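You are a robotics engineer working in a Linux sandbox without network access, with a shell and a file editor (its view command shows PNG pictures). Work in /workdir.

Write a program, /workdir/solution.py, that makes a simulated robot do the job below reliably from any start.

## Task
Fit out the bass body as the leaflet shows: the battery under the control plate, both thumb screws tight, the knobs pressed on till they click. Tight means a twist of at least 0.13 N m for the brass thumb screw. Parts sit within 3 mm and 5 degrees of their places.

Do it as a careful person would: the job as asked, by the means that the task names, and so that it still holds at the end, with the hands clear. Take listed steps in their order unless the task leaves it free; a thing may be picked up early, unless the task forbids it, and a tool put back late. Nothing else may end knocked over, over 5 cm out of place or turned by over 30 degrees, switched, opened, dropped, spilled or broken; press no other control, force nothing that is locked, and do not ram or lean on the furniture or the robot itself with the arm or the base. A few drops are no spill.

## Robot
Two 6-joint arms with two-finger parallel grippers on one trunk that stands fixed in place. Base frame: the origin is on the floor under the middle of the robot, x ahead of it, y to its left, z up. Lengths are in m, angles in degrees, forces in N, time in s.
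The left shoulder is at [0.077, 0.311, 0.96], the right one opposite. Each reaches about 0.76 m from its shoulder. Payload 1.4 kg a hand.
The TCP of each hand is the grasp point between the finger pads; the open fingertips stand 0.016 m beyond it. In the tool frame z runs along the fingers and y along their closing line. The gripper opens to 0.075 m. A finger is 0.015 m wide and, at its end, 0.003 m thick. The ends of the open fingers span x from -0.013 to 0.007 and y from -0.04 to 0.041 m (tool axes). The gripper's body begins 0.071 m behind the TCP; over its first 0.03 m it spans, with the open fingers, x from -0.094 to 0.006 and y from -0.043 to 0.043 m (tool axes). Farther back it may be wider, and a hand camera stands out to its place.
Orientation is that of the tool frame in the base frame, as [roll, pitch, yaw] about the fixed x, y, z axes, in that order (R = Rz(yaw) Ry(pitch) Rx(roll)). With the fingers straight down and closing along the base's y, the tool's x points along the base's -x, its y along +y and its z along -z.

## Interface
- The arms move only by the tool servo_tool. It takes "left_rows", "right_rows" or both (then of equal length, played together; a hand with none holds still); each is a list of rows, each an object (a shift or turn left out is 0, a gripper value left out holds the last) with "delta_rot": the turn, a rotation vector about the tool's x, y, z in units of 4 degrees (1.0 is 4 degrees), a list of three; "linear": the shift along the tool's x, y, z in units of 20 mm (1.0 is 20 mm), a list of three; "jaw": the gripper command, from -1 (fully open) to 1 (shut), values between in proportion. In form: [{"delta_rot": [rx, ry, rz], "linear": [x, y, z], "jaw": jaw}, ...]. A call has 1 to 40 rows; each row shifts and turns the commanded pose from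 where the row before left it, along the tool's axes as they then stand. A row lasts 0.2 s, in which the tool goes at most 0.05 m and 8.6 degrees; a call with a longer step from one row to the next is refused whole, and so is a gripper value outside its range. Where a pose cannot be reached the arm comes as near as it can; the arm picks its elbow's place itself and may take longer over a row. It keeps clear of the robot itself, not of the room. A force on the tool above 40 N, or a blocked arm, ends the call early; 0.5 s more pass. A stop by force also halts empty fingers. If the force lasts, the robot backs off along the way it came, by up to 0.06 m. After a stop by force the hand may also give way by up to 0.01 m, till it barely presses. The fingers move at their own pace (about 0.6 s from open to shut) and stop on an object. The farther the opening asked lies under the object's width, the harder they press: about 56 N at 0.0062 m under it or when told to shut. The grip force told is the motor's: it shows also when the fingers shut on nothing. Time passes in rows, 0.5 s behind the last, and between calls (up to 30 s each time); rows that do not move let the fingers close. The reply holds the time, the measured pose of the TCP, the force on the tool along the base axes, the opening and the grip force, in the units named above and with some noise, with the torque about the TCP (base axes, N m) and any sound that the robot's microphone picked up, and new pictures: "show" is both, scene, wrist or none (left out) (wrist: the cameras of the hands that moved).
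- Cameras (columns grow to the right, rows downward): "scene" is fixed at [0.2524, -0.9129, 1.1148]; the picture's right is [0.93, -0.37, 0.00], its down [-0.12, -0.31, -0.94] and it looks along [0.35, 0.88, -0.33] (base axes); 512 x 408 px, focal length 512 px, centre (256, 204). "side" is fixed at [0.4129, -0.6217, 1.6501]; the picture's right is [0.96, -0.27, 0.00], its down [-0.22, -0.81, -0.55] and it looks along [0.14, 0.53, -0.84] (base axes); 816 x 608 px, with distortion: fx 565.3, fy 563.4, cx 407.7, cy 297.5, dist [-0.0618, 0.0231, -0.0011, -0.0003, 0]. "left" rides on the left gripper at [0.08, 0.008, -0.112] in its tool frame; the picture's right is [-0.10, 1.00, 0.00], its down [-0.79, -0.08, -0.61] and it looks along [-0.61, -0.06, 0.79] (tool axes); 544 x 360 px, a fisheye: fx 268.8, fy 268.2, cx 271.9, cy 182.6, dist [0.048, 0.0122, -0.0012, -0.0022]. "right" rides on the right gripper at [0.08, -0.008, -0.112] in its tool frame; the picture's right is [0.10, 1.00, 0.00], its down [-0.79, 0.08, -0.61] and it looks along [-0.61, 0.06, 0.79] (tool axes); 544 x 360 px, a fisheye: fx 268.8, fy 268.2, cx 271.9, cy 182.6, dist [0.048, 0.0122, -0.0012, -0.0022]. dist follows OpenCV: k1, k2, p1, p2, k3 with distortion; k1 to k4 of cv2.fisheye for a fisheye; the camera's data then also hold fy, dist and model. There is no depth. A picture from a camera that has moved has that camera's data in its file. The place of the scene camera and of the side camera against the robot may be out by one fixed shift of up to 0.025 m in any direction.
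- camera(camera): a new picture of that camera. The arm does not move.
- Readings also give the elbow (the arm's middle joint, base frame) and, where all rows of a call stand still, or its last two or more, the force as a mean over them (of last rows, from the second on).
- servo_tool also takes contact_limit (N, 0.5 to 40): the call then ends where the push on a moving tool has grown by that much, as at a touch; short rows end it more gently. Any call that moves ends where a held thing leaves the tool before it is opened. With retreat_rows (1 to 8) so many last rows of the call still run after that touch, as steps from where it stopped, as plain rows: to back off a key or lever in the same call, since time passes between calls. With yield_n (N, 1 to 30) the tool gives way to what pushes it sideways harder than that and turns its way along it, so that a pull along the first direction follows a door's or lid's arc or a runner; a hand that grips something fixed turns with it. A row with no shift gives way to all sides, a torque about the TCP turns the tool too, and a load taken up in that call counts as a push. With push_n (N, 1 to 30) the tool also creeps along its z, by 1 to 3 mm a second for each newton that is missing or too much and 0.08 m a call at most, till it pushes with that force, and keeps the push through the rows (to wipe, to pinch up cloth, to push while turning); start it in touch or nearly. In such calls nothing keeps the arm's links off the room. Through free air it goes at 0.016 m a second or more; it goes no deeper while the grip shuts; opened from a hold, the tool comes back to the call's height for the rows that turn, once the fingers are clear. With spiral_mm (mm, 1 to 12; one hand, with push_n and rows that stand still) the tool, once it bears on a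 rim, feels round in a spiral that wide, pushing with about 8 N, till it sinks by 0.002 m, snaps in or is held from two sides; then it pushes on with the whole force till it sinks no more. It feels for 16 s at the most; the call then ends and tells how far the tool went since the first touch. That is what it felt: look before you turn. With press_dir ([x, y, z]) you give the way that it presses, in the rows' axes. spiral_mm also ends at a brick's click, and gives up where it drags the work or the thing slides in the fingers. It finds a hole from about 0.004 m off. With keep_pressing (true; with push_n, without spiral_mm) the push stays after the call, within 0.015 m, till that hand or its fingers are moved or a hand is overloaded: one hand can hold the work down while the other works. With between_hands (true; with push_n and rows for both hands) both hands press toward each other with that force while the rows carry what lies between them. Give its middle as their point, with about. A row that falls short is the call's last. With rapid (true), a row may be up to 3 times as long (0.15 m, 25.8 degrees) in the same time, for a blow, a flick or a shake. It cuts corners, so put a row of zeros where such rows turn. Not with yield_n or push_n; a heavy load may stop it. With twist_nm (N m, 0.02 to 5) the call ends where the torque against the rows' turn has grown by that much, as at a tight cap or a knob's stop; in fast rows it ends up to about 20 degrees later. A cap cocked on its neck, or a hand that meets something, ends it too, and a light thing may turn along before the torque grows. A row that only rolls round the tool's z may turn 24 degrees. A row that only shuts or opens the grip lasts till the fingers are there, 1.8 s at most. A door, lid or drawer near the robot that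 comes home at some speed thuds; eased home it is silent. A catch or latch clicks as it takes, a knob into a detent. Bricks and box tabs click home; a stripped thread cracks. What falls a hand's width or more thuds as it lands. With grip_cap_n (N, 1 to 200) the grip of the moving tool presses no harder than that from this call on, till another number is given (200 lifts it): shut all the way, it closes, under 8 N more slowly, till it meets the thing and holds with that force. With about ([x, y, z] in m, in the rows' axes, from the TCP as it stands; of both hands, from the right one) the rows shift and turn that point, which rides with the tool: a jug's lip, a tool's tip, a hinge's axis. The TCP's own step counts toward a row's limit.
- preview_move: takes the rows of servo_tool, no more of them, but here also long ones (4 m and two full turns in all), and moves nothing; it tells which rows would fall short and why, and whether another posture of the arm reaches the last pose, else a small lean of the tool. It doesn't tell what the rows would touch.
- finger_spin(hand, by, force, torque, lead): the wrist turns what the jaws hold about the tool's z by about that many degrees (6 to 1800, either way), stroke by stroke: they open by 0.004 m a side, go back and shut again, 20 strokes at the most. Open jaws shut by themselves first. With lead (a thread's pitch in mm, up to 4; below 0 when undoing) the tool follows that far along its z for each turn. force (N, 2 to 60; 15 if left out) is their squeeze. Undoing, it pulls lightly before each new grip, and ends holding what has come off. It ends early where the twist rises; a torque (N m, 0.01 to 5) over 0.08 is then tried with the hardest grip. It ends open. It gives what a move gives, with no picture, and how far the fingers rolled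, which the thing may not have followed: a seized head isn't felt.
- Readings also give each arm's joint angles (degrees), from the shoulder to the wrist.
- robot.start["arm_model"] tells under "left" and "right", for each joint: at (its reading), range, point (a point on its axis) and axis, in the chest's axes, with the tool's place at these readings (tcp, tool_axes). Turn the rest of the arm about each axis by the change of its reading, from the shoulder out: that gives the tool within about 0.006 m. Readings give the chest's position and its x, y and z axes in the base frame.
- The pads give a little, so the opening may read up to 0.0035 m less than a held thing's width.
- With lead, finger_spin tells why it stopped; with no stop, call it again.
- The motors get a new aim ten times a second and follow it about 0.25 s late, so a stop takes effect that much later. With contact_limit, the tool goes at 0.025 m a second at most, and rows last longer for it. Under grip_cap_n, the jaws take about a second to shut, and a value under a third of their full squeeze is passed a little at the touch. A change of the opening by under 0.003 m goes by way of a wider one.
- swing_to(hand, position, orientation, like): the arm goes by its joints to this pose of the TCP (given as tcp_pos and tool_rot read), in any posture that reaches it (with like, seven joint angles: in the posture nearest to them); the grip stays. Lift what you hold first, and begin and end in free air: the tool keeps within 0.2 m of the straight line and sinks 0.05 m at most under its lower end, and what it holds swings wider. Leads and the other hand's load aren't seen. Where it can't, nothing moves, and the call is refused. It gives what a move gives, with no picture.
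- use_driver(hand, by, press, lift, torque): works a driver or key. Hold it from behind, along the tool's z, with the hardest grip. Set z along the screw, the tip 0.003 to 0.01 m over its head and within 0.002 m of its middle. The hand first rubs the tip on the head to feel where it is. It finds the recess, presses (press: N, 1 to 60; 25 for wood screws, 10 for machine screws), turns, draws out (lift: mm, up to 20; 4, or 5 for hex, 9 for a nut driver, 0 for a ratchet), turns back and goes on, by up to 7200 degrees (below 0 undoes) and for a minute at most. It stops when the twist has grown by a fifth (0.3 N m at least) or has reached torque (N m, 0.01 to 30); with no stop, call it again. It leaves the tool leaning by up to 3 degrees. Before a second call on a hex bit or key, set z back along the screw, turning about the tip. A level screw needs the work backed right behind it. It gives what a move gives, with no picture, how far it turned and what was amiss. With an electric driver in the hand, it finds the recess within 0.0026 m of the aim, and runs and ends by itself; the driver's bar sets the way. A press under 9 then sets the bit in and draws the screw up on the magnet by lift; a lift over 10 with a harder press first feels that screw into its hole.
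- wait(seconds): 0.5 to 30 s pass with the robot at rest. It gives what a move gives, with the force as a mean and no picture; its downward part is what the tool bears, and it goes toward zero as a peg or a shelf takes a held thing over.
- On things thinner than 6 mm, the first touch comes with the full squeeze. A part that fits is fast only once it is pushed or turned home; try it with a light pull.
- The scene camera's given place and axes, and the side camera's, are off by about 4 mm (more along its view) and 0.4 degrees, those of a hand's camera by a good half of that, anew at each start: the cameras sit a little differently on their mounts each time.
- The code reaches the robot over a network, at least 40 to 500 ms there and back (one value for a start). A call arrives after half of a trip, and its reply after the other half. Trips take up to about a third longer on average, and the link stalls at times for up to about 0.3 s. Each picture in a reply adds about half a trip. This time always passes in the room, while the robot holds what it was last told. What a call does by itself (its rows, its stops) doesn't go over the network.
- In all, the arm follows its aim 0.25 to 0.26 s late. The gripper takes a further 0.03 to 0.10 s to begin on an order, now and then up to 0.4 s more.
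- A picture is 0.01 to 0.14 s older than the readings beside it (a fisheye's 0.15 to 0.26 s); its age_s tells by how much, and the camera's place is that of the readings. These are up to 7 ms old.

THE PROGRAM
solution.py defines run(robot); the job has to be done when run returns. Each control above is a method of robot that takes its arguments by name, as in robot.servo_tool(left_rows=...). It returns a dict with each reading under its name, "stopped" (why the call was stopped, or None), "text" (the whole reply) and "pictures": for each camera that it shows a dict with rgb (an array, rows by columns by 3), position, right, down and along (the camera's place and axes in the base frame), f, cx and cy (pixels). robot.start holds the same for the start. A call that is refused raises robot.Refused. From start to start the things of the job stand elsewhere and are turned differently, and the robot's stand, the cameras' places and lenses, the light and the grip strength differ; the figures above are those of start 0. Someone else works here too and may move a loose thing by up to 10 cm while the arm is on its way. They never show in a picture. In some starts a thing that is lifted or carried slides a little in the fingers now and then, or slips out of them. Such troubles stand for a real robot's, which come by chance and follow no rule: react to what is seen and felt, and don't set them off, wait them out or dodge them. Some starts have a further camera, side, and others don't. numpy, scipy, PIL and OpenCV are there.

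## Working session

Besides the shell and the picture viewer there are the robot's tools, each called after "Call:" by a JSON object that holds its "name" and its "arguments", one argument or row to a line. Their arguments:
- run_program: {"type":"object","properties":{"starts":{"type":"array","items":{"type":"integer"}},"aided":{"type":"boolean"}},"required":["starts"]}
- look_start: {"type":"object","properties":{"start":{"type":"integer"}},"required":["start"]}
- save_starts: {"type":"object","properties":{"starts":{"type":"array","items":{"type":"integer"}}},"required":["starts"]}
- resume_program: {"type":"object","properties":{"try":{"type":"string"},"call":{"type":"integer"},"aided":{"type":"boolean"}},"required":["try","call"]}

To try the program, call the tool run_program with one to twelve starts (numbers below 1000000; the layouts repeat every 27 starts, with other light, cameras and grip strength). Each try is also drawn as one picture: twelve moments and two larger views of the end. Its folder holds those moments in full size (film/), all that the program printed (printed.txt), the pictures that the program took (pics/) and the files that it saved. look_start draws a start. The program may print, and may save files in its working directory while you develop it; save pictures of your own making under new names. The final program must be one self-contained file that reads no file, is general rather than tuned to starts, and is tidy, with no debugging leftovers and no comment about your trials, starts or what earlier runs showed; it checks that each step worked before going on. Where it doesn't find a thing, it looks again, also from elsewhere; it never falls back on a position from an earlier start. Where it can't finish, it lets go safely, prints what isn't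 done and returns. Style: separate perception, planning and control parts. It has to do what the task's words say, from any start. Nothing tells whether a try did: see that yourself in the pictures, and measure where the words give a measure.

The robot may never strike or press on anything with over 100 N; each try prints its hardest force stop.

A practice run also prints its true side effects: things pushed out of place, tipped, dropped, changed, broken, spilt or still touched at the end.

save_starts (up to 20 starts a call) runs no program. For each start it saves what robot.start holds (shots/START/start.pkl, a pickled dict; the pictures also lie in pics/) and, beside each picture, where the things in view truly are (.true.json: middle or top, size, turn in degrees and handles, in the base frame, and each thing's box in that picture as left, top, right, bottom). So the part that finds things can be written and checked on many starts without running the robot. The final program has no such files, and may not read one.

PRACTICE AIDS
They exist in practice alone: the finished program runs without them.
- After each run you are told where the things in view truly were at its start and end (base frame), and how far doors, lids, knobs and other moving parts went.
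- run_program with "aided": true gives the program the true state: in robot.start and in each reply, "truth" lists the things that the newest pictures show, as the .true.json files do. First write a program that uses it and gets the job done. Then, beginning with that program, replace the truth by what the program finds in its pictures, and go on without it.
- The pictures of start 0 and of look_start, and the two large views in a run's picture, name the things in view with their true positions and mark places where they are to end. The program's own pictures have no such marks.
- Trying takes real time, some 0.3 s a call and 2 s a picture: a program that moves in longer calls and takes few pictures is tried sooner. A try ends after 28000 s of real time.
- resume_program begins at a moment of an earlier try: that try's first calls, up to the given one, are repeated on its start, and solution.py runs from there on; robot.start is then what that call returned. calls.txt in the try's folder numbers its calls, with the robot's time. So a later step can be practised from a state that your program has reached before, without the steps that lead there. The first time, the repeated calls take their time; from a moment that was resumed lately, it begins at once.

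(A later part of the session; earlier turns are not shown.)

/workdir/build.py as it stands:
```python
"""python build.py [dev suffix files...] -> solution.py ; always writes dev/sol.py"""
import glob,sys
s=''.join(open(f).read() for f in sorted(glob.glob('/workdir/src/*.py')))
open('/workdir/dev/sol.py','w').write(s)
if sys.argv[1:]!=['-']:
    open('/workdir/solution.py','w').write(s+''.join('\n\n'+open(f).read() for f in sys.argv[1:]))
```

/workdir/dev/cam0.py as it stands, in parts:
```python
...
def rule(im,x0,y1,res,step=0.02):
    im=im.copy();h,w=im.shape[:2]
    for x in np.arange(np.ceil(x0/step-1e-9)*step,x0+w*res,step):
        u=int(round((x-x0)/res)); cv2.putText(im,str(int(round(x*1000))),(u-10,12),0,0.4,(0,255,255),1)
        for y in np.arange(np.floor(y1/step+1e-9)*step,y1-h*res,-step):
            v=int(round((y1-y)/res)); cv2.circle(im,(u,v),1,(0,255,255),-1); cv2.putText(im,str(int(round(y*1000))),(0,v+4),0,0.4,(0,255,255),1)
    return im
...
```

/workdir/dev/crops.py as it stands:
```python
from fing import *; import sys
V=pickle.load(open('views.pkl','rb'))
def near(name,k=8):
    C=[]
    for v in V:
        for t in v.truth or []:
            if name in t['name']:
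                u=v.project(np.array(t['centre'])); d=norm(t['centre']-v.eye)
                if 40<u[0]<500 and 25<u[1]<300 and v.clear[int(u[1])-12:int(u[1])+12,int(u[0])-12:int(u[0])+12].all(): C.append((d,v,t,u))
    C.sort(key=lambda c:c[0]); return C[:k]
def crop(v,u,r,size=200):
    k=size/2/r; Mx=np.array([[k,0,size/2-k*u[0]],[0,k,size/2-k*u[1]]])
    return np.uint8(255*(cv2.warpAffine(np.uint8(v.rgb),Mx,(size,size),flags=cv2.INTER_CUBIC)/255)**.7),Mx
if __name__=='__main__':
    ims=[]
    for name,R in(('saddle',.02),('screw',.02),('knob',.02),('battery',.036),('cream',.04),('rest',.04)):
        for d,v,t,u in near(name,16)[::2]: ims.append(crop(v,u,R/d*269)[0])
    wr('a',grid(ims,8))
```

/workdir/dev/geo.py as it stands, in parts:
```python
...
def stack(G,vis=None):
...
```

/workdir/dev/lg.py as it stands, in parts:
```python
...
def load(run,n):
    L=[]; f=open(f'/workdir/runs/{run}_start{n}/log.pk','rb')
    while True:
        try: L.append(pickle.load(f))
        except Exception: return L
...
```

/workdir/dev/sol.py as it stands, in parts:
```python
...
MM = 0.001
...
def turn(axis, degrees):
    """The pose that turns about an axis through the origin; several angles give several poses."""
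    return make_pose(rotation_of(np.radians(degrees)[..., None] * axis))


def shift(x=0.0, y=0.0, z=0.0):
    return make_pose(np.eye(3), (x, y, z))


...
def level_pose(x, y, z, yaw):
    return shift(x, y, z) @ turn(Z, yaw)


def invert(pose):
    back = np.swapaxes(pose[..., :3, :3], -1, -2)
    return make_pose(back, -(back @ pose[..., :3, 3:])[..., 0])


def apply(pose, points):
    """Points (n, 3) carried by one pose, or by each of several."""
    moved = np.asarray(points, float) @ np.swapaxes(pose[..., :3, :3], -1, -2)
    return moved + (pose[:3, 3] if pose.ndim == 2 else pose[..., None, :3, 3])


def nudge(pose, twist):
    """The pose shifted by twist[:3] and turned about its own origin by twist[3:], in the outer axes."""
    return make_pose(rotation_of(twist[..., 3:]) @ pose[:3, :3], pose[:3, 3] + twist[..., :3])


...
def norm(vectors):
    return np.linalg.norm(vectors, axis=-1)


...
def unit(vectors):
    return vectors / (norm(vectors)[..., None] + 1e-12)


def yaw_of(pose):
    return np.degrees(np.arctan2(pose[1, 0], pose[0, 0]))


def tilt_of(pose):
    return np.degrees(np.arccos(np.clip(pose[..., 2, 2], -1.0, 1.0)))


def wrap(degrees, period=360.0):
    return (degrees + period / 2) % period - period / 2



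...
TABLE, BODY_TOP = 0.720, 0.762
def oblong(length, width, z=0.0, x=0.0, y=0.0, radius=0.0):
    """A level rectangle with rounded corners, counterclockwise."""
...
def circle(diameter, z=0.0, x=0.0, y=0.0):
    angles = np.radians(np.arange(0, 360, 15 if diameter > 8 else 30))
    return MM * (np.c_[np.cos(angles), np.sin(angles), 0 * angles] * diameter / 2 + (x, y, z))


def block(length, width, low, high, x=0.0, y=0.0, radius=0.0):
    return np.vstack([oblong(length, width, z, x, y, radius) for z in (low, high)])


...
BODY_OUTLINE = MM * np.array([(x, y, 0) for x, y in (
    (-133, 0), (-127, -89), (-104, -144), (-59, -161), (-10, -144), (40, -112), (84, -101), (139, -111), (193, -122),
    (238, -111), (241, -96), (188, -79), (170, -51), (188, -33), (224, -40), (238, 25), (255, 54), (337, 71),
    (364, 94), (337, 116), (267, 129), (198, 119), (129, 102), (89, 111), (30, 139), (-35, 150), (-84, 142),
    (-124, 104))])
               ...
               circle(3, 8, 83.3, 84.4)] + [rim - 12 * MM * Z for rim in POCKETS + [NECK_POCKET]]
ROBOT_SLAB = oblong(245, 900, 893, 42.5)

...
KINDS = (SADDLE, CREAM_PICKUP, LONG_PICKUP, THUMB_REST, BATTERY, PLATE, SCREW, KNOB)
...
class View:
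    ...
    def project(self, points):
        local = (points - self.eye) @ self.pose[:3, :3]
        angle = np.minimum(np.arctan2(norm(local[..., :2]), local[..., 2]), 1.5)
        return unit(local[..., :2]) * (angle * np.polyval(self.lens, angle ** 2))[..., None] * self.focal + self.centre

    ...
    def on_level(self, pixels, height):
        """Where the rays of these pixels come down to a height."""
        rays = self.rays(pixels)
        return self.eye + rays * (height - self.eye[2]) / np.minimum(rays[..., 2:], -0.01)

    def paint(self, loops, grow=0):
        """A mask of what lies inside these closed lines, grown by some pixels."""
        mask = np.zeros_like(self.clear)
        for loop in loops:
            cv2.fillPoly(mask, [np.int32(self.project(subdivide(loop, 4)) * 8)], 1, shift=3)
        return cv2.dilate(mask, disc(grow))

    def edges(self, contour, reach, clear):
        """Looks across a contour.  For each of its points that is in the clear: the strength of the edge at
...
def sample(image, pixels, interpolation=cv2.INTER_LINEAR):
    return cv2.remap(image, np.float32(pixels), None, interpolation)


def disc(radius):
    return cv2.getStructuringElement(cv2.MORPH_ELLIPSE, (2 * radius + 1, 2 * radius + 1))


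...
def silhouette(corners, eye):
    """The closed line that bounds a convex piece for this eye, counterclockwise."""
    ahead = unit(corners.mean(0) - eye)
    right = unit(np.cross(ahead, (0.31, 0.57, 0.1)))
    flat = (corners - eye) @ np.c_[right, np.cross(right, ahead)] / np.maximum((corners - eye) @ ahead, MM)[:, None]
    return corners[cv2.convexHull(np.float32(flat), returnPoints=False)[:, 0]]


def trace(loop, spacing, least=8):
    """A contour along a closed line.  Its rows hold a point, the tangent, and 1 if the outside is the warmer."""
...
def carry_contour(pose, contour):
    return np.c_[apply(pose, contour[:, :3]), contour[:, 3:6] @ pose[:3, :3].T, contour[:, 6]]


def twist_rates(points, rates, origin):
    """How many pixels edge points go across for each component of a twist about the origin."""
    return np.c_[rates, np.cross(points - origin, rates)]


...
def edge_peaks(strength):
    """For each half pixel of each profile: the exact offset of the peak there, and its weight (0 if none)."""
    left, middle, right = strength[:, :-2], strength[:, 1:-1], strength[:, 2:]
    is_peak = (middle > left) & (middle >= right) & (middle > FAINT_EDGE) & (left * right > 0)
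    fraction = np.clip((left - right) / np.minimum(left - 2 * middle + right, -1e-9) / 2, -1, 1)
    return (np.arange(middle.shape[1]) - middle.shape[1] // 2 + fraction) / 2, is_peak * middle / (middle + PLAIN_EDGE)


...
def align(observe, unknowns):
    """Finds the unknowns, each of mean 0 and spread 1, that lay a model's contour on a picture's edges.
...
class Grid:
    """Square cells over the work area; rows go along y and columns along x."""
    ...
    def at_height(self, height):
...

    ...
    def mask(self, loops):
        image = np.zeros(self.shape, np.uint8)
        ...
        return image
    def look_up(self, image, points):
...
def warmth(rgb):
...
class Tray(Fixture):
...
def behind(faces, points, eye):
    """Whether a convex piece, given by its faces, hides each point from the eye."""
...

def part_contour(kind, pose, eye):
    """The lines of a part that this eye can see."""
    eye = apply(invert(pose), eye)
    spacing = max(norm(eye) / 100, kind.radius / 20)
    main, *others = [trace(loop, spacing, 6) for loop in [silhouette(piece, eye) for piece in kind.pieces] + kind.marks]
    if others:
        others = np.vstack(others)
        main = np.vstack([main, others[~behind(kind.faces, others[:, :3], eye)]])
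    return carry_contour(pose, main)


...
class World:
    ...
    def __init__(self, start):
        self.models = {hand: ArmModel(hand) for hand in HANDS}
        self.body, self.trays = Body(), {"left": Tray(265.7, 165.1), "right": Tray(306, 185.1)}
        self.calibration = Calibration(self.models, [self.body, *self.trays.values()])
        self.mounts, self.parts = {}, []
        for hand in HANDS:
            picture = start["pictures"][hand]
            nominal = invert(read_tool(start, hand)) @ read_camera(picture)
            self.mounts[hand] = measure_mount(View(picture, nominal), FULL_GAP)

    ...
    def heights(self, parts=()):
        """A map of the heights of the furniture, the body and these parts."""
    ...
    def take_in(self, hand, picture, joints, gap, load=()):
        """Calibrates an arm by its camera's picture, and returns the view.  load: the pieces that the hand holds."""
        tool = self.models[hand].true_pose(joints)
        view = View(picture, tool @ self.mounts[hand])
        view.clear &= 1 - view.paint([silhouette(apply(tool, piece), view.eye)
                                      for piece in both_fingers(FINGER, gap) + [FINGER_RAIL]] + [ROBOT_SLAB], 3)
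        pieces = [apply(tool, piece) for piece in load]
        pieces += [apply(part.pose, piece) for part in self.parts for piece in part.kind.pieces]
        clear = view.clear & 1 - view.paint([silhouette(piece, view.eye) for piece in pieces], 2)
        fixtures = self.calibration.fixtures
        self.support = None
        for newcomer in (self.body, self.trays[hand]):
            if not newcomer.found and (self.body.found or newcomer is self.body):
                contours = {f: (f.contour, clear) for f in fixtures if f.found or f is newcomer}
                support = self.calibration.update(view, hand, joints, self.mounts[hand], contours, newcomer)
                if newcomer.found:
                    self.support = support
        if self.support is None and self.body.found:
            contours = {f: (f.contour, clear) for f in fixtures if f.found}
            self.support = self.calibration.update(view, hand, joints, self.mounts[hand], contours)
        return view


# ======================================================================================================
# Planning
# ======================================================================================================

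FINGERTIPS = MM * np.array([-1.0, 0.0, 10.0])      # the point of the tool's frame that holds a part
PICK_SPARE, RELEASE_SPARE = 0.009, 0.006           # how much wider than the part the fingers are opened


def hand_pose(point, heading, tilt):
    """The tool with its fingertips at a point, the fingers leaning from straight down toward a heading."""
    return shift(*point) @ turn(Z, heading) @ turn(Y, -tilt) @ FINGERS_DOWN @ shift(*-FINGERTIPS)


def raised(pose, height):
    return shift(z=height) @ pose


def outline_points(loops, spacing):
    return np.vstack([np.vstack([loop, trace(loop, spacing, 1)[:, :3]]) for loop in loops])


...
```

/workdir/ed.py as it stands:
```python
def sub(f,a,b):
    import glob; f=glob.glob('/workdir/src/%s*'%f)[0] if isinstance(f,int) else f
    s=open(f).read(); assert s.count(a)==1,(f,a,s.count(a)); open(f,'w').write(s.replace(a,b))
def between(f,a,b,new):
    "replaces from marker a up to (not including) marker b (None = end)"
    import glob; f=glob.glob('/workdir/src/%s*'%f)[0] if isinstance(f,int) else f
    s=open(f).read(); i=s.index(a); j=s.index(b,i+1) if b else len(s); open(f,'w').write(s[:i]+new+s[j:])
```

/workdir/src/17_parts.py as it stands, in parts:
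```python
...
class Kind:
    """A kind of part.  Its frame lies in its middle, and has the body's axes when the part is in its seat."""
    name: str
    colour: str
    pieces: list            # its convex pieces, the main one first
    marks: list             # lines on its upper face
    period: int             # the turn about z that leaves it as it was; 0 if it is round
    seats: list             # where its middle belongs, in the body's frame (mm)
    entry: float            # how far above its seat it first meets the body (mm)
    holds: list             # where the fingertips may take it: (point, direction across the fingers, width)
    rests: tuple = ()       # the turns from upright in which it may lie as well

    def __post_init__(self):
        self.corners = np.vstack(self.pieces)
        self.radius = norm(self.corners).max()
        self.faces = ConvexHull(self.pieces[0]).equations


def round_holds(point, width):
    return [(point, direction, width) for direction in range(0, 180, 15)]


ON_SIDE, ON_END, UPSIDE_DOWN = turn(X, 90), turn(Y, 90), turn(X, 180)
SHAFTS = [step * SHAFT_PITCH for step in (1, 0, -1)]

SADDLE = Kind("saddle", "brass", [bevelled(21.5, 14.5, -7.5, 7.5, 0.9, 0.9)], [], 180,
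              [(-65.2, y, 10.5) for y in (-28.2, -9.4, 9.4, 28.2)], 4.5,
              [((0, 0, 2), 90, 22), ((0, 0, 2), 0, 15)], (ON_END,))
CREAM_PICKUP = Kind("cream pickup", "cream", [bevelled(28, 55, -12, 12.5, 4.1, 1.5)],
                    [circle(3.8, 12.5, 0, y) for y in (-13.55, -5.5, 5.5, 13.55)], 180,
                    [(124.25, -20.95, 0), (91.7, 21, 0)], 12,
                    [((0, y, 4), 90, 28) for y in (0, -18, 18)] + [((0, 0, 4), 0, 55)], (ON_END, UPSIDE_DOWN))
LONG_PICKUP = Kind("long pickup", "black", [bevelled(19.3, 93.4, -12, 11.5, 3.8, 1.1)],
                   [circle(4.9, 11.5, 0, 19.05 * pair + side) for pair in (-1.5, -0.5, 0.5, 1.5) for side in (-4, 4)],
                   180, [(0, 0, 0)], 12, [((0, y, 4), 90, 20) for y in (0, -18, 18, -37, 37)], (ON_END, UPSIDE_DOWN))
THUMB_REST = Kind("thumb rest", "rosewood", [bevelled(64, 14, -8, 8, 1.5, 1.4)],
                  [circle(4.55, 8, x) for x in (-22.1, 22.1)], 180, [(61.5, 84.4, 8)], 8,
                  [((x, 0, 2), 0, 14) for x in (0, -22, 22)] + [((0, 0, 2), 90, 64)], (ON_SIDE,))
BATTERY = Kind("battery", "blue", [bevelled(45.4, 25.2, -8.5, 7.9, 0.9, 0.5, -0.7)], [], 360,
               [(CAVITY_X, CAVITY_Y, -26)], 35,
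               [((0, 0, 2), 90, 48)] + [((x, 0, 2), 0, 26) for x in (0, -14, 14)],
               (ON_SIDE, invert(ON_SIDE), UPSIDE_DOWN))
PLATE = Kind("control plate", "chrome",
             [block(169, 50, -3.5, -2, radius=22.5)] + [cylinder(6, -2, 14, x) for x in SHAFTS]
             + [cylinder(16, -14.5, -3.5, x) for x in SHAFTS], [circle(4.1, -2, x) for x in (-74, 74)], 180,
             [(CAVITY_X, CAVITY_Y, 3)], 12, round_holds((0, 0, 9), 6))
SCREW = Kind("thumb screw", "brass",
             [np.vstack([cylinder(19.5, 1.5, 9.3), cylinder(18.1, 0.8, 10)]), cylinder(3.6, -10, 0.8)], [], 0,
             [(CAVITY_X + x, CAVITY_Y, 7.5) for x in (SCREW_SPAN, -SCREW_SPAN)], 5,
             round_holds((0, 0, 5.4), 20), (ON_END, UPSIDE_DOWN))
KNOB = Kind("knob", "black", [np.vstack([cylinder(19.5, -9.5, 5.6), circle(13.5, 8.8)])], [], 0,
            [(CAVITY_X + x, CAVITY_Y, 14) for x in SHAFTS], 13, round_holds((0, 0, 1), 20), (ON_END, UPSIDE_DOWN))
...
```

View /workdir/v/a.png

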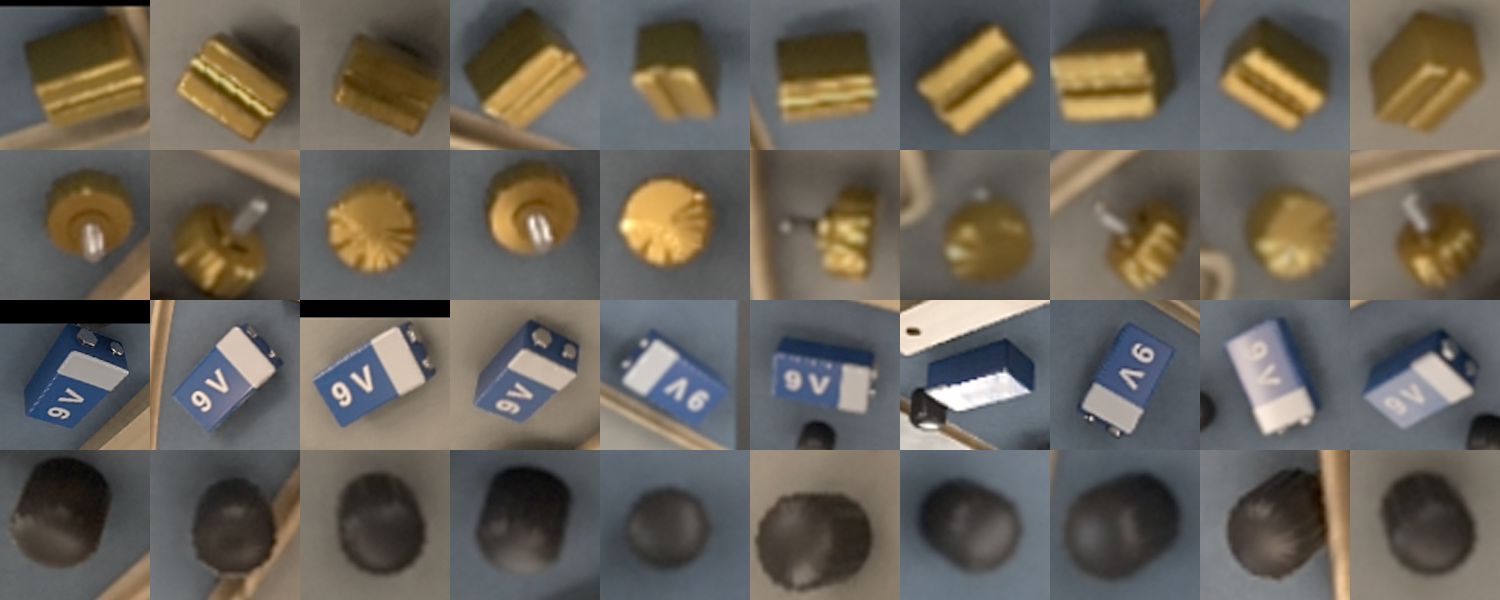

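```bash
cd /workdir && python - <<'E'
from ed import *
sub(17,'''    rests: tuple = ()       # the turns from upright in which it may lie as well
''','''    rests: tuple = ()       # the turns from upright in which it may lie as well
    patch: np.ndarray = None    # a stretch of its upper face that hasn't its colour
''')
sub(17,'''        self.faces = ConvexHull(self.pieces[0]).equations
''','''        self.faces = ConvexHull(self.pieces[0]).equations

    def resting(self, rest, step):
        """The part lying this way on the level z = 0, at all yaws that differ."""
        period = self.period if abs(rest[2, 2]) > 0.5 else 360
        return shift(z=-apply(rest, self.corners)[:, 2].min()) @ turn(Z, np.arange(0, period or 1, step)) @ rest
''')
sub(17,'''0.9, 0.9)], [], 180,''','''0.9, 0.9)], [oblong(20, 4.5, 7.5)], 180,''')
sub(17,'''((0, 0, 2), 0, 15)], (ON_END,))''','''((0, 0, 2), 0, 15)], (*ON_SIDES, ON_END, UPSIDE_DOWN))''')
sub(17,'ON_SIDE, ON_END, UPSIDE_DOWN = turn(X, 90),','UPRIGHT, ON_SIDES, ON_END, UPSIDE_DOWN = np.eye(4), turn(X, (90, -90)),')
sub(17,'(ON_SIDE,))','(ON_SIDES[0],))')
sub(17,'(ON_SIDE, invert(ON_SIDE), UPSIDE_DOWN))','(*ON_SIDES, UPSIDE_DOWN), TERMINAL_PATCH)')
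sub(17,'0.5, -0.7)], [], 360','0.5, -0.7)], [TERMINAL_PATCH], 360')
sub(17,'SHAFTS = [','TERMINAL_PATCH = oblong(13.5, 24, 7.9, 14.8)\nSHAFTS = [')
s=open('src/17_parts.py').read(); s=s.replace('0, 55)], (ON_END, UPSIDE_DOWN))','0, 55)],\n                    (ON_SIDES[0], ON_END, UPSIDE_DOWN))').replace('37)], (ON_END, UPSIDE_DOWN))','37)],\n                   (ON_SIDES[0], UPSIDE_DOWN))'); open('src/17_parts.py','w').write(s)
sub(15,'ROBOT_SLAB =','SCREW_BLOCK, PLATE_SUPPORTS = block(27, 80, 5, 17, -49), [block(35, 8, 5, 8, 113, y) for y in (-40, 40)]\nROBOT_SLAB =')
between(40,'def part_contour',None,'''def part_lines(kind, pose, eye):
    """The contours of a part that this eye can see: the outline of its main piece, and its details."""
    eye = apply(invert(pose), eye)
    spacing = max(norm(eye) / 100, kind.radius / 20)
    loops = [silhouette(piece, eye) for piece in kind.pieces] + kind.marks
    outline, *details = [trace(loop, spacing, 6) for loop in loops]
    details = np.vstack([outline[:0]] + details)
    return carry_contour(pose, outline), carry_contour(pose, details[~behind(kind.faces, details[:, :3], eye)])


def fit_part(kind, guess, views, freedom):
    """The pose that lays a part's lines on the edges in some views.  Each row of freedom is a twist by which the
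    guess may well be out."""
    def observe(values, reach):
        pose, profiles, all_rates = nudge(guess, values @ freedom), [], []
        for view in views:
            contour = np.vstack(part_lines(kind, pose, view.eye))
            seen, strength, rates = view.edges(contour, reach, view.clear)
            profiles.append(strength)
            all_rates.append(twist_rates(contour[seen, :3], rates, pose[:3, 3]) @ freedom.T)
        return np.vstack(profiles), np.vstack(all_rates)

    return nudge(guess, align(observe, len(freedom))[0] @ freedom)


def leeway(level, height, tilt, yaw):
    """The freedom of a part that stands on something, from spreads in mm and degrees."""
    return np.diag(np.r_[MM * np.array([level, level, height]), np.radians([tilt, tilt, yaw])])


def ramp(values, zero, one):
    return np.clip((values - zero) / (one - zero), 0, 1)


def local_median(values, mask):
    coarse = np.uint8(np.clip(128 + 100 * values * mask, 0, 255))[::4, ::4]
    return cv2.resize(np.float32(cv2.medianBlur(coarse, 31)), values.shape[::-1]) / 100 - 1.28


def colour_maps(rgb, grey, ground):
    """How well each pixel has each colour, from 0 to 1.  grey is the table's colour, ground a mask of table and felt."""
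    red, green, blue = cv2.split(np.log((cv2.GaussianBlur(rgb, (0, 0), 0.7) + 6) / (grey + 6)))
    warm, purple, yellow = red - blue, red + blue - 2 * green, green - blue
    light = green - local_median(green, ground)
    tint = yellow - np.maximum(local_median(yellow, ground), 0)
    maps = {"brass": ramp(-purple - np.maximum(0.6 * warm - 0.25, 0.16), -0.04, 0.04) * ramp(yellow, 0.22, 0.34),
            "cream": ramp(tint + 0.15 * light, 0.03, 0.11) * ramp(warm, 0.55, 0.42) * ramp(purple, 0.0, -0.04),
            "rosewood": ramp(purple + 0.25 * warm, 0.05, 0.13) * ramp(warm, 0.05, 0.2) * ramp(light, 0.1, -0.25),
            "blue": ramp(purple - 0.3 * warm, 0.15, 0.3) * ramp(warm, -0.15, -0.35)}
    maps["black"] = ramp(light, -0.25, -0.65) * (1 - maps["brass"]) * ramp(np.abs(warm + 0.1), 0.65, 0.45)
    maps["plain"] = ramp(np.abs(warm + 0.1), 0.65, 0.5) * ramp(np.abs(purple), 0.2, 0.1) * ramp(light, -1.0, -0.6)
    return {name: np.uint8(255 * shares) for name, shares in maps.items()}


def edge_support(view, contour):
    """How much of a contour is in view, and how much of that lies on edges; both from 0 to 1."""
    if not len(contour):
        return 0.0, 0.0
    seen, strength, _ = view.edges(contour, 2, view.clear)
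    offsets, weights = edge_peaks(strength)
    return seen.mean(), np.minimum(2 * weights * (np.abs(offsets) < 1.0), 1).max(1).sum() / max(len(weights), 1)


def likeness(kind, pose, view):
    """How much of a part at this pose would be in view, and how like it the picture is there (1 is perfect)."""
    outline, details = part_lines(kind, pose, view.eye)
    (in_view, on_edge), (details_in_view, details_on_edge) = edge_support(view, outline), edge_support(view, details)
    if in_view < 0.3:
        return 0.0, 0.0
    detail = 0.25 * details_in_view * min(len(details) / 8, 1) * (details_on_edge - 0.3)
    if kind.colour not in view.colours:
        return in_view, on_edge + detail

    def share(colour, mask):
        return cv2.mean(view.colours[colour], mask & view.clear)[0] / 255

    inside = view.paint([outline[:, :3]])
    ring = cv2.dilate(inside, disc(5)) - cv2.dilate(inside, disc(2))
    inside = cv2.erode(inside, disc(1))
    if kind.patch is not None and apply(invert(pose), view.eye)[2] > kind.patch[0, 2]:
        patch, other_end = (view.paint([apply(pose @ turn(Z, yaw), kind.patch)]) & inside for yaw in (0, 180))
        detail += 0.3 * (share(kind.colour, other_end) - share(kind.colour, patch))
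        inside -= patch
    coloured = share(kind.colour, inside) - share(kind.colour, ring & view.ground)
    cluttered = 1 - share("plain", ring & view.ground) if (ring & view.ground).any() else 0.0
    return in_view, 0.5 * on_edge + 0.5 * coloured - 0.3 * cluttered + detail


def appraise(kind, pose, views):
    """The likeness over several views; a part that stands upright is thought a little likelier."""
    in_view, scores = np.transpose([likeness(kind, pose, view) for view in views])
    return in_view @ scores / max(in_view.sum(), 0.85) + 0.03 * (tilt_of(pose) < 30)


def cover_blob(kind, poses, view, feature, pixel):
    """Tries a part's silhouettes near a pixel.  Returned are the sum of feature under the best, and its pose."""
    loops = [view.project(silhouette(apply(pose, kind.pieces[0]), view.eye)) - pixel for pose in poses]
    half = int(min(np.abs(np.vstack(loops)).max(), 150)) + 2
    window = cv2.getRectSubPix(feature, (4 * half + 1, 4 * half + 1), pixel.tolist())
    matches = []
    for loop in loops:
        template = cv2.fillPoly(np.zeros((2 * half + 1,) * 2, np.float32), [np.int32((loop + half) * 8)], 1, shift=3)
        matches.append(cv2.minMaxLoc(cv2.matchTemplate(window, template, cv2.TM_CCORR))[1::2])
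    best = matches.index(max(matches))
    before, after = view.on_level(np.array([pixel, pixel + matches[best][1] - half]), poses[best][2, 3])
    return matches[best][0], shift(*(after - before)) @ poses[best]


def guesses_at(kinds, view, feature, pixel, level):
    """The kinds and rough poses of parts on a level that would account for a blob of colour at a pixel."""
    guesses = []
    for kind in kinds:
        for rest in (UPRIGHT, *kind.rests):
            poses = kind.resting(rest, 15 if kind.radius < 0.02 else 10)
            middles = apply(poses, kind.pieces[0]).mean(1)
            poses[:, :3, 3] += view.on_level(pixel, level + middles[0, 2]) - middles
            two_ways = len(poses) > 18
            cover, pose = cover_blob(kind, poses[:len(poses) // (1 + two_ways)], view, feature, pixel)
            guesses.append((cover, kind, pose))
            if two_ways:
                middle = shift(*apply(pose, kind.pieces[0]).mean(0))
                guesses.append((cover, kind, middle @ turn(Z, 180) @ invert(middle) @ pose))
    best = max(guess[0] for guess in guesses)
    return [(kind, pose) for cover, kind, pose in guesses if cover > (0.75 if tilt_of(pose) > 1 else 0.3) * best]


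def plate_guesses(view):
    """Rough poses of the control plate, which mirrors the room and so is known by its outline alone."""
    def doubled_slopes(image):
        across, down = (np.atleast_3d(cv2.Sobel(image, cv2.CV_32F, *order)) for order in ((1, 0), (0, 1)))
        slopes = np.dstack([(across ** 2 - down ** 2).sum(2), (2 * across * down).sum(2)])
        return slopes / (norm(slopes)[..., None] + 0.3)

    grid, small, level = Grid(0.002, (0.1, -0.7), (0.95, 0.7)), Grid(0.002, (-0.09, -0.09), (0.091, 0.091)), TABLE + 0.017
    pixels = view.project(grid.at_height(level))
    slopes = doubled_slopes(np.log(sample(view.rgb, pixels) + 10))
    slopes *= cv2.erode(sample(view.ground, pixels, cv2.INTER_NEAREST), disc(1))[..., None]
    matches = []
    for yaw in range(0, 180, 3):
        outline = small.mask([apply(turn(Z, yaw), silhouette(PLATE.pieces[0], 10 * Z))])
        template = doubled_slopes(cv2.GaussianBlur(np.float32(outline), (0, 0), 0.8))
        _, score, _, corner = cv2.minMaxLoc(cv2.matchTemplate(slopes, template, cv2.TM_CCORR))
        matches.append((score, *(grid.xy[corner[::-1]] - small.low), level + 2 * MM, yaw))
    peaks = [match for n, match in enumerate(matches) if match >= max(matches[n - 1], matches[(n + 1) % len(matches)])]
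    return [(PLATE, level_pose(*match[1:])) for match in sorted(peaks)[-3:]]


@dataclass(eq=False)
class Part:
    kind: Kind
    pose: np.ndarray
    score: float = 0.0
    seat: int = None


def best_part(guesses, views):
    """Fits guesses from the last of some views, and returns the part that all of them bear out best."""
    parts = []
    for kind, guess in guesses:
        freedom = leeway(1.2, 0.5, 0.5, 6)
        if kind is PLATE:
            freedom = np.vstack([leeway(2, 0.5, 2.5, 1.5), np.r_[0.006 * unit(guess[:3, 3] - views[-1].eye), 0, 0, 0]])
        pose = fit_part(kind, guess, views, freedom)
        parts.append(Part(kind, pose, appraise(kind, pose, views)))
    return max(parts, key=lambda part: part.score, default=None)


def find_parts(kinds, views, level_at, region=1):
    """The parts of these kinds in a region of the last view.  level_at gives the height of the ground at a pixel."""
    view, parts = views[-1], []
    if PLATE in kinds:
        parts.append(best_part(plate_guesses(view), views))
    for colour, shares in view.colours.items():
        alike = [kind for kind in kinds if kind.colour == colour]
        blobs = cv2.morphologyEx((shares > 127) & view.ground & region, cv2.MORPH_OPEN, disc(2))
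        feature = np.float32(shares / 127 - 0.9)
        feature = np.where(view.ground, feature, np.minimum(feature, 0.2) * view.clear)
        for _ in range(10 * bool(alike)):
            count, labels, stats, middles = cv2.connectedComponentsWithStats(blobs)
            sizes = stats[1:, 4] * (norm(view.on_level(middles[1:], TABLE) - view.eye) / view.focal[0]) ** 2
            sizes[sizes > 12 * max(kind.radius for kind in alike) ** 2] = 0
            if count < 2 or sizes.max() < 0.35 * min(kind.radius for kind in alike) ** 2:
                break
            blob = 1 + np.argmax(sizes)
            part = best_part(guesses_at(alike, view, feature, middles[blob], level_at(middles[blob])), views)
            spent = labels == blob
            if part and part.score > SURE_ENOUGH:
                parts.append(part)
                spent = view.paint([silhouette(apply(part.pose, part.kind.corners), view.eye)], 3) > 0
                feature[spent] = -0.3
            blobs[spent] = 0
    return [part for part in parts if part and part.score > SURE_ENOUGH]


SURE_ENOUGH = 0.42
''')
sub(45,'''        return view
''','''        return view

    def read_colours(self, hand, view):
        """Gives a view its maps of colours, and a mask of where bare table or felt would be seen."""
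        def outline(pose, piece):
            return silhouette(apply(pose, piece), view.eye)

        middle = apply(self.body.pose, (0.119, 0, 0)) / MM
        table = view.paint([trace(oblong(650, 1200, TABLE / MM + 10, middle[0] - 30, middle[1]), 0.02)[:, :3]])
        body = view.paint([apply(self.body.pose, BODY_OUTLINE) - depth * Z for depth in (0, 0.013, 0.026, 0.04)], 2)
        wood, felt = np.zeros_like(table), np.zeros_like(table)
        for tray in self.trays.values():
            if tray.found:
                inside = [view.paint([apply(tray.pose, tray.inside) + height * Z]) for height in (Tray.FELT, Tray.RIM)]
                felt |= cv2.erode(inside[0] & inside[1], disc(1))
                wood |= view.paint([apply(tray.pose, tray.outside) + height * Z for height in (0, Tray.RIM)], 1) & ~felt
        wood |= view.paint([outline(self.trays["right"].pose, piece) for piece in [SCREW_BLOCK] + PLATE_SUPPORTS], 1)
        view.ground = view.clear & table & ~body & ~wood
        bare = view.ground & ~felt
        if bare.sum() > 8000 or hand not in self.greys:
            self.greys[hand] = np.median(view.rgb[bare > 0 if bare.any() else view.clear > 0], 0)
        view.colours = colour_maps(view.rgb, self.greys[hand], view.ground)
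''')
sub(45,'self.mounts, self.parts = {}, []','self.mounts, self.greys, self.parts = {}, {}, []')
E
python build.py - && cd dev && cat > tdet.py <<'E'
from crops import *; import time
cv2.setNumThreads(1)
NAME={'saddle':SADDLE,'cream':CREAM_PICKUP,'long':LONG_PICKUP,'rest':THUMB_REST,'battery':BATTERY,'plate':PLATE,'screw':SCREW,'knob':KNOB}
W=World(pickle.load(open('../shots/5/start.pkl','rb')))
def prep(v):
    v.rgb=np.float32(v.rgb)
    for f,P in zip(W.calibration.fixtures,v.fix): f.place[:]=*P[:2,3],yaw_of(P); f.found=True
    W.read_colours(v.h,v)
def drop(v): v.rgb=np.uint8(v.rgb); del v.colours,v.ground
COL=dict(brass=(255,200,0),cream=(0,255,0),rosewood=(255,0,0),blue=(0,80,255),black=(255,255,255))
def classim(v):
    im=v.rgb*.3*(.4+.6*v.ground[...,None])
    for k in ('black','brass','cream','rosewood','blue'):
        a=v.colours[k][...,None]/255*(.25+.75*v.ground[...,None]); im=im*(1-a)+a*COL[k]
    return np.uint8(im)
if __name__=='__main__':
    ims=[]
    for v in V[int(sys.argv[1])::47][:6]: prep(v); ims+=[np.uint8(v.rgb)[:250],classim(v)[:250]]
    wr('a',up(grid(ims,4),.8))
E
python tdet.py 22
```

```text
(no output)
```

View /workdir/v/a.png

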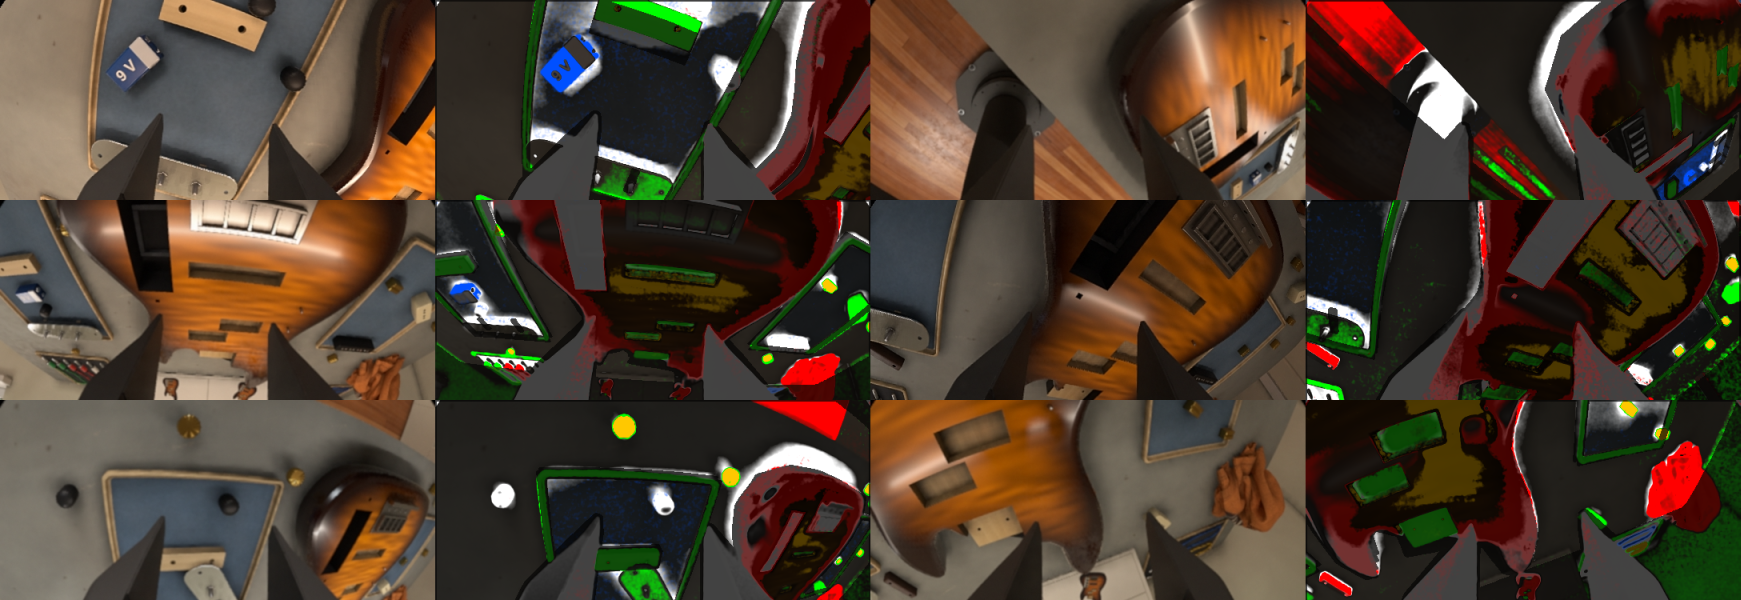

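```bash
cd /workdir && python - <<'E'
from ed import *
between(40,'def colour_maps','def edge_support','''def colour_maps(rgb, grey, table, felt):
    """How well each pixel has each colour, from 0 to 255.  grey is the table's colour; table and felt are masks."""
    red, green, blue = cv2.split(np.log((cv2.GaussianBlur(rgb, (0, 0), 0.7) + 6) / (grey + 6)))
    warm, purple, yellow = red - blue, red + blue - 2 * green, green - blue
    light = green - felt * (np.median(green[felt > 0]) if felt.any() else 0)
    light -= local_median(light, table | felt)
    tint = yellow - local_median(yellow, table)
    maps = {"brass": ramp(-purple - np.maximum(0.6 * warm - 0.25, 0.16), -0.04, 0.04) * ramp(yellow, 0.22, 0.34),
            "cream": ramp(tint + 0.15 * light, 0.03, 0.11) * ramp(warm, 0.55, 0.42) * ramp(purple, 0.0, -0.04),
            "rosewood": ramp(purple + 0.25 * warm, 0.05, 0.13) * ramp(abs(warm - 0.48), 0.43, 0.28) * ramp(light, 0.1, -0.25),
            "blue": ramp(purple - 0.3 * warm, 0.17, 0.32) * ramp(warm, -0.15, -0.35),
            "black": ramp(light - 1.2 * felt * np.clip(warm + 0.3, -0.1, 0.25), -0.45, -0.9) * ramp(abs(warm), 0.55, 0.4)
            * ramp(yellow, 0.25, 0.15),
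            "plain": ramp(abs(warm + 0.1), 0.65, 0.5) * ramp(abs(purple), 0.2, 0.1) * ramp(light, -1.1, -0.7)}
    return {name: np.uint8(255 * shares) for name, shares in maps.items()}


''')
sub(45,'self.greys[hand], view.ground)','self.greys[hand], bare, view.ground & felt)')
E
python build.py - && cd dev && cat > tdet2.py <<'E'
from tdet import *; import collections
R=[];t0=time.time();nv=0
for vi,v in enumerate(V):
    if vi%int(sys.argv[1]) or not v.truth or v.pose[2,2]>-.45: continue
    prep(v); H=W.heights(); nv+=1
    lev=lambda px:.725 if W.MAP.look_up(H,v.on_level(px,.733))>.721 else .72
    kinds=KINDS[:3] if v.h=='left' else KINDS[3:]
    px=np.stack(np.meshgrid(np.arange(544),np.arange(360)),-1); G=v.on_level(px,.73); reg=np.uint8((norm(G-v.eye)<.4)&((G[...,1]>v.fix[0][1,3])==(v.h=='left')))
    found=find_parts(kinds,[v],lev,reg); used=set()
    for t in v.truth:
        k=[NAME[k] for k in NAME if k in t['name']]
        if not k or k[0] not in kinds: continue
        k=k[0]; c=np.array(t['centre']); T=level_pose(*c,t['yaw']); vis=edge_support(v,part_lines(k,T,v.eye)[0])[0]
        m=[p for p in found if norm(p.pose[:3,3]-c)<.016]; used|=set(m)
        if vis<.9 or norm(c-v.eye)>.38: continue
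        if not m: R.append(('miss',k.name,appraise(k,fit_part(k,T,[v],leeway(1.5,.5,.5,2)),[v]),vi,k,T)); continue
        p=m[0]; tilt=tilt_of(p.pose); ok=p.kind is k and abs(tilt-t['tilt'])<25 and (not k.period or abs(wrap(yaw_of(p.pose)-t['yaw'],k.period))<12)
        R.append(('ok' if ok else 'wrong',k.name,p.score,vi,p.kind,p.pose))
    R+=[('false',p.kind.name,p.score,vi,p.kind,p.pose) for p in found if p not in used]
    drop(v)
print(nv,(time.time()-t0)/nv)
for k in KINDS: print(k.name,{w:(len(s),*np.percentile(s,[5,50,95]).round(2).tolist()) for w in('ok','wrong','miss','false') for s in [[r[2] for r in R if r[:2]==(w,k.name)]] if s})
ims=[]; bad=sorted([r for r in R if r[0]!='ok'],key=lambda r:r[:2])
for w,n,s,vi,k,T in bad[::1+len(bad)//61]:
    v=V[vi]; c=T[:3,3]; im,Mx=crop(v,v.project(c),1.5*k.radius/norm(c-v.eye)*269,130)
    for u in v.project(np.vstack(part_lines(k,T,v.eye))[:,:3])@Mx[:,:2].T+Mx[:,2]: cv2.circle(im,tuple(np.int32(u*16)),10,(0,255,0),-1,cv2.LINE_AA,4)
    ims.append(cv2.putText(im,'%s %s %.2f %d'%(w[0],n.split()[-1][:3],s,vi),(1,11),0,.4,(0,255,255)))
wr('a',grid(ims,12))
E
OMP_NUM_THREADS=1 python tdet2.py 2
```

```text
107 0.8987969460888444
saddle {'ok': (50, 0.94, 1.08, 1.17), 'wrong': (11, 0.81, 1.02, 1.12)}
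cream pickup {'ok': (27, 0.99, 1.12, 1.19), 'false': (3, 0.42, 0.43, 0.44)}
long pickup {'ok': (6, 0.98, 1.08, 1.1), 'false': (22, 0.44, 0.5, 0.7)}
thumb rest {'ok': (4, 1.08, 1.12, 1.17), 'false': (3, 0.53, 0.59, 0.67)}
battery {'ok': (15, 1.15, 1.25, 1.29), 'miss': (4, 0.92, 0.97, 1.13), 'false': (1, 0.54, 0.54, 0.54)}
control plate {'ok': (7, 0.96, 1.07, 1.13), 'miss': (3, 1.1, 1.11, 1.13), 'false': (38, 0.44, 0.73, 0.95)}
thumb screw {'ok': (20, 0.77, 0.98, 1.1), 'wrong': (5, 0.74, 0.93, 0.96), 'miss': (2, 0.37, 0.53, 0.69), 'false': (2, 0.72, 0.72, 0.73)}
knob {'ok': (45, 0.85, 0.96, 0.99), 'miss': (1, 0.6, 0.6, 0.6), 'false': (27, 0.43, 0.48, 0.63)}
```

View /workdir/v/a.png

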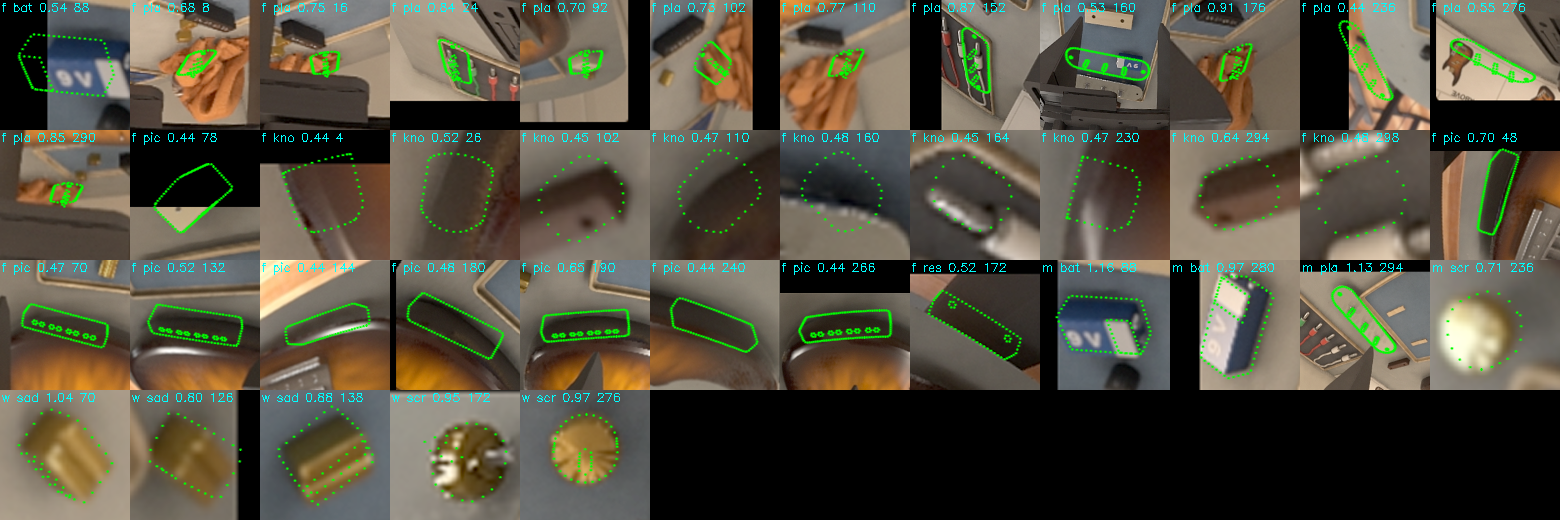

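```bash
cd /workdir/dev && cat > t0.py <<'E'
from tdet import *
G=Grid(.001,(-.17,-.2),(.4,.19)); out=[]
for z in (-.02,):
    acc=np.zeros(G.shape); cnt=np.zeros(G.shape)
    for v in V:
        if v.pose[2,2]>-.5: continue
        P=apply(v.fix[0],G.at_height(z).reshape(-1,3)).reshape(G.shape+(3,)); px=v.project(P); c=sample(v.clear,px,cv2.INTER_NEAREST)*(unit(P-v.eye)[...,2]<-.6)
        rgb=np.float32(sample(v.rgb,px)); acc+=c*((warmth(rgb)>.3)|(rgb[...,1]<42)); cnt+=c
    im=cv2.cvtColor(np.uint8(255*acc/np.maximum(cnt,1)),cv2.COLOR_GRAY2RGB); im=up(im,2)
    cv2.polylines(im,[np.int32((BODY_OUTLINE[:,:2]-G.low)*2000)],True,(255,0,0)); out.append(rule(im[::-1],-.17,.19,.0005))
wr('a',grid(out,1))
E
python t0.py
```

```text
Traceback (most recent call last):
  File "/workdir/dev/t0.py", line 10, in <module>
    cv2.polylines(im,[np.int32((BODY_OUTLINE[:,:2]-G.low)*2000)],True,(255,0,0)); out.append(rule(im[::-1],-.17,.19,.0005))
                                                                                             ^^^^
NameError: name 'rule' is not defined. Did you mean: 'tuple'?
```

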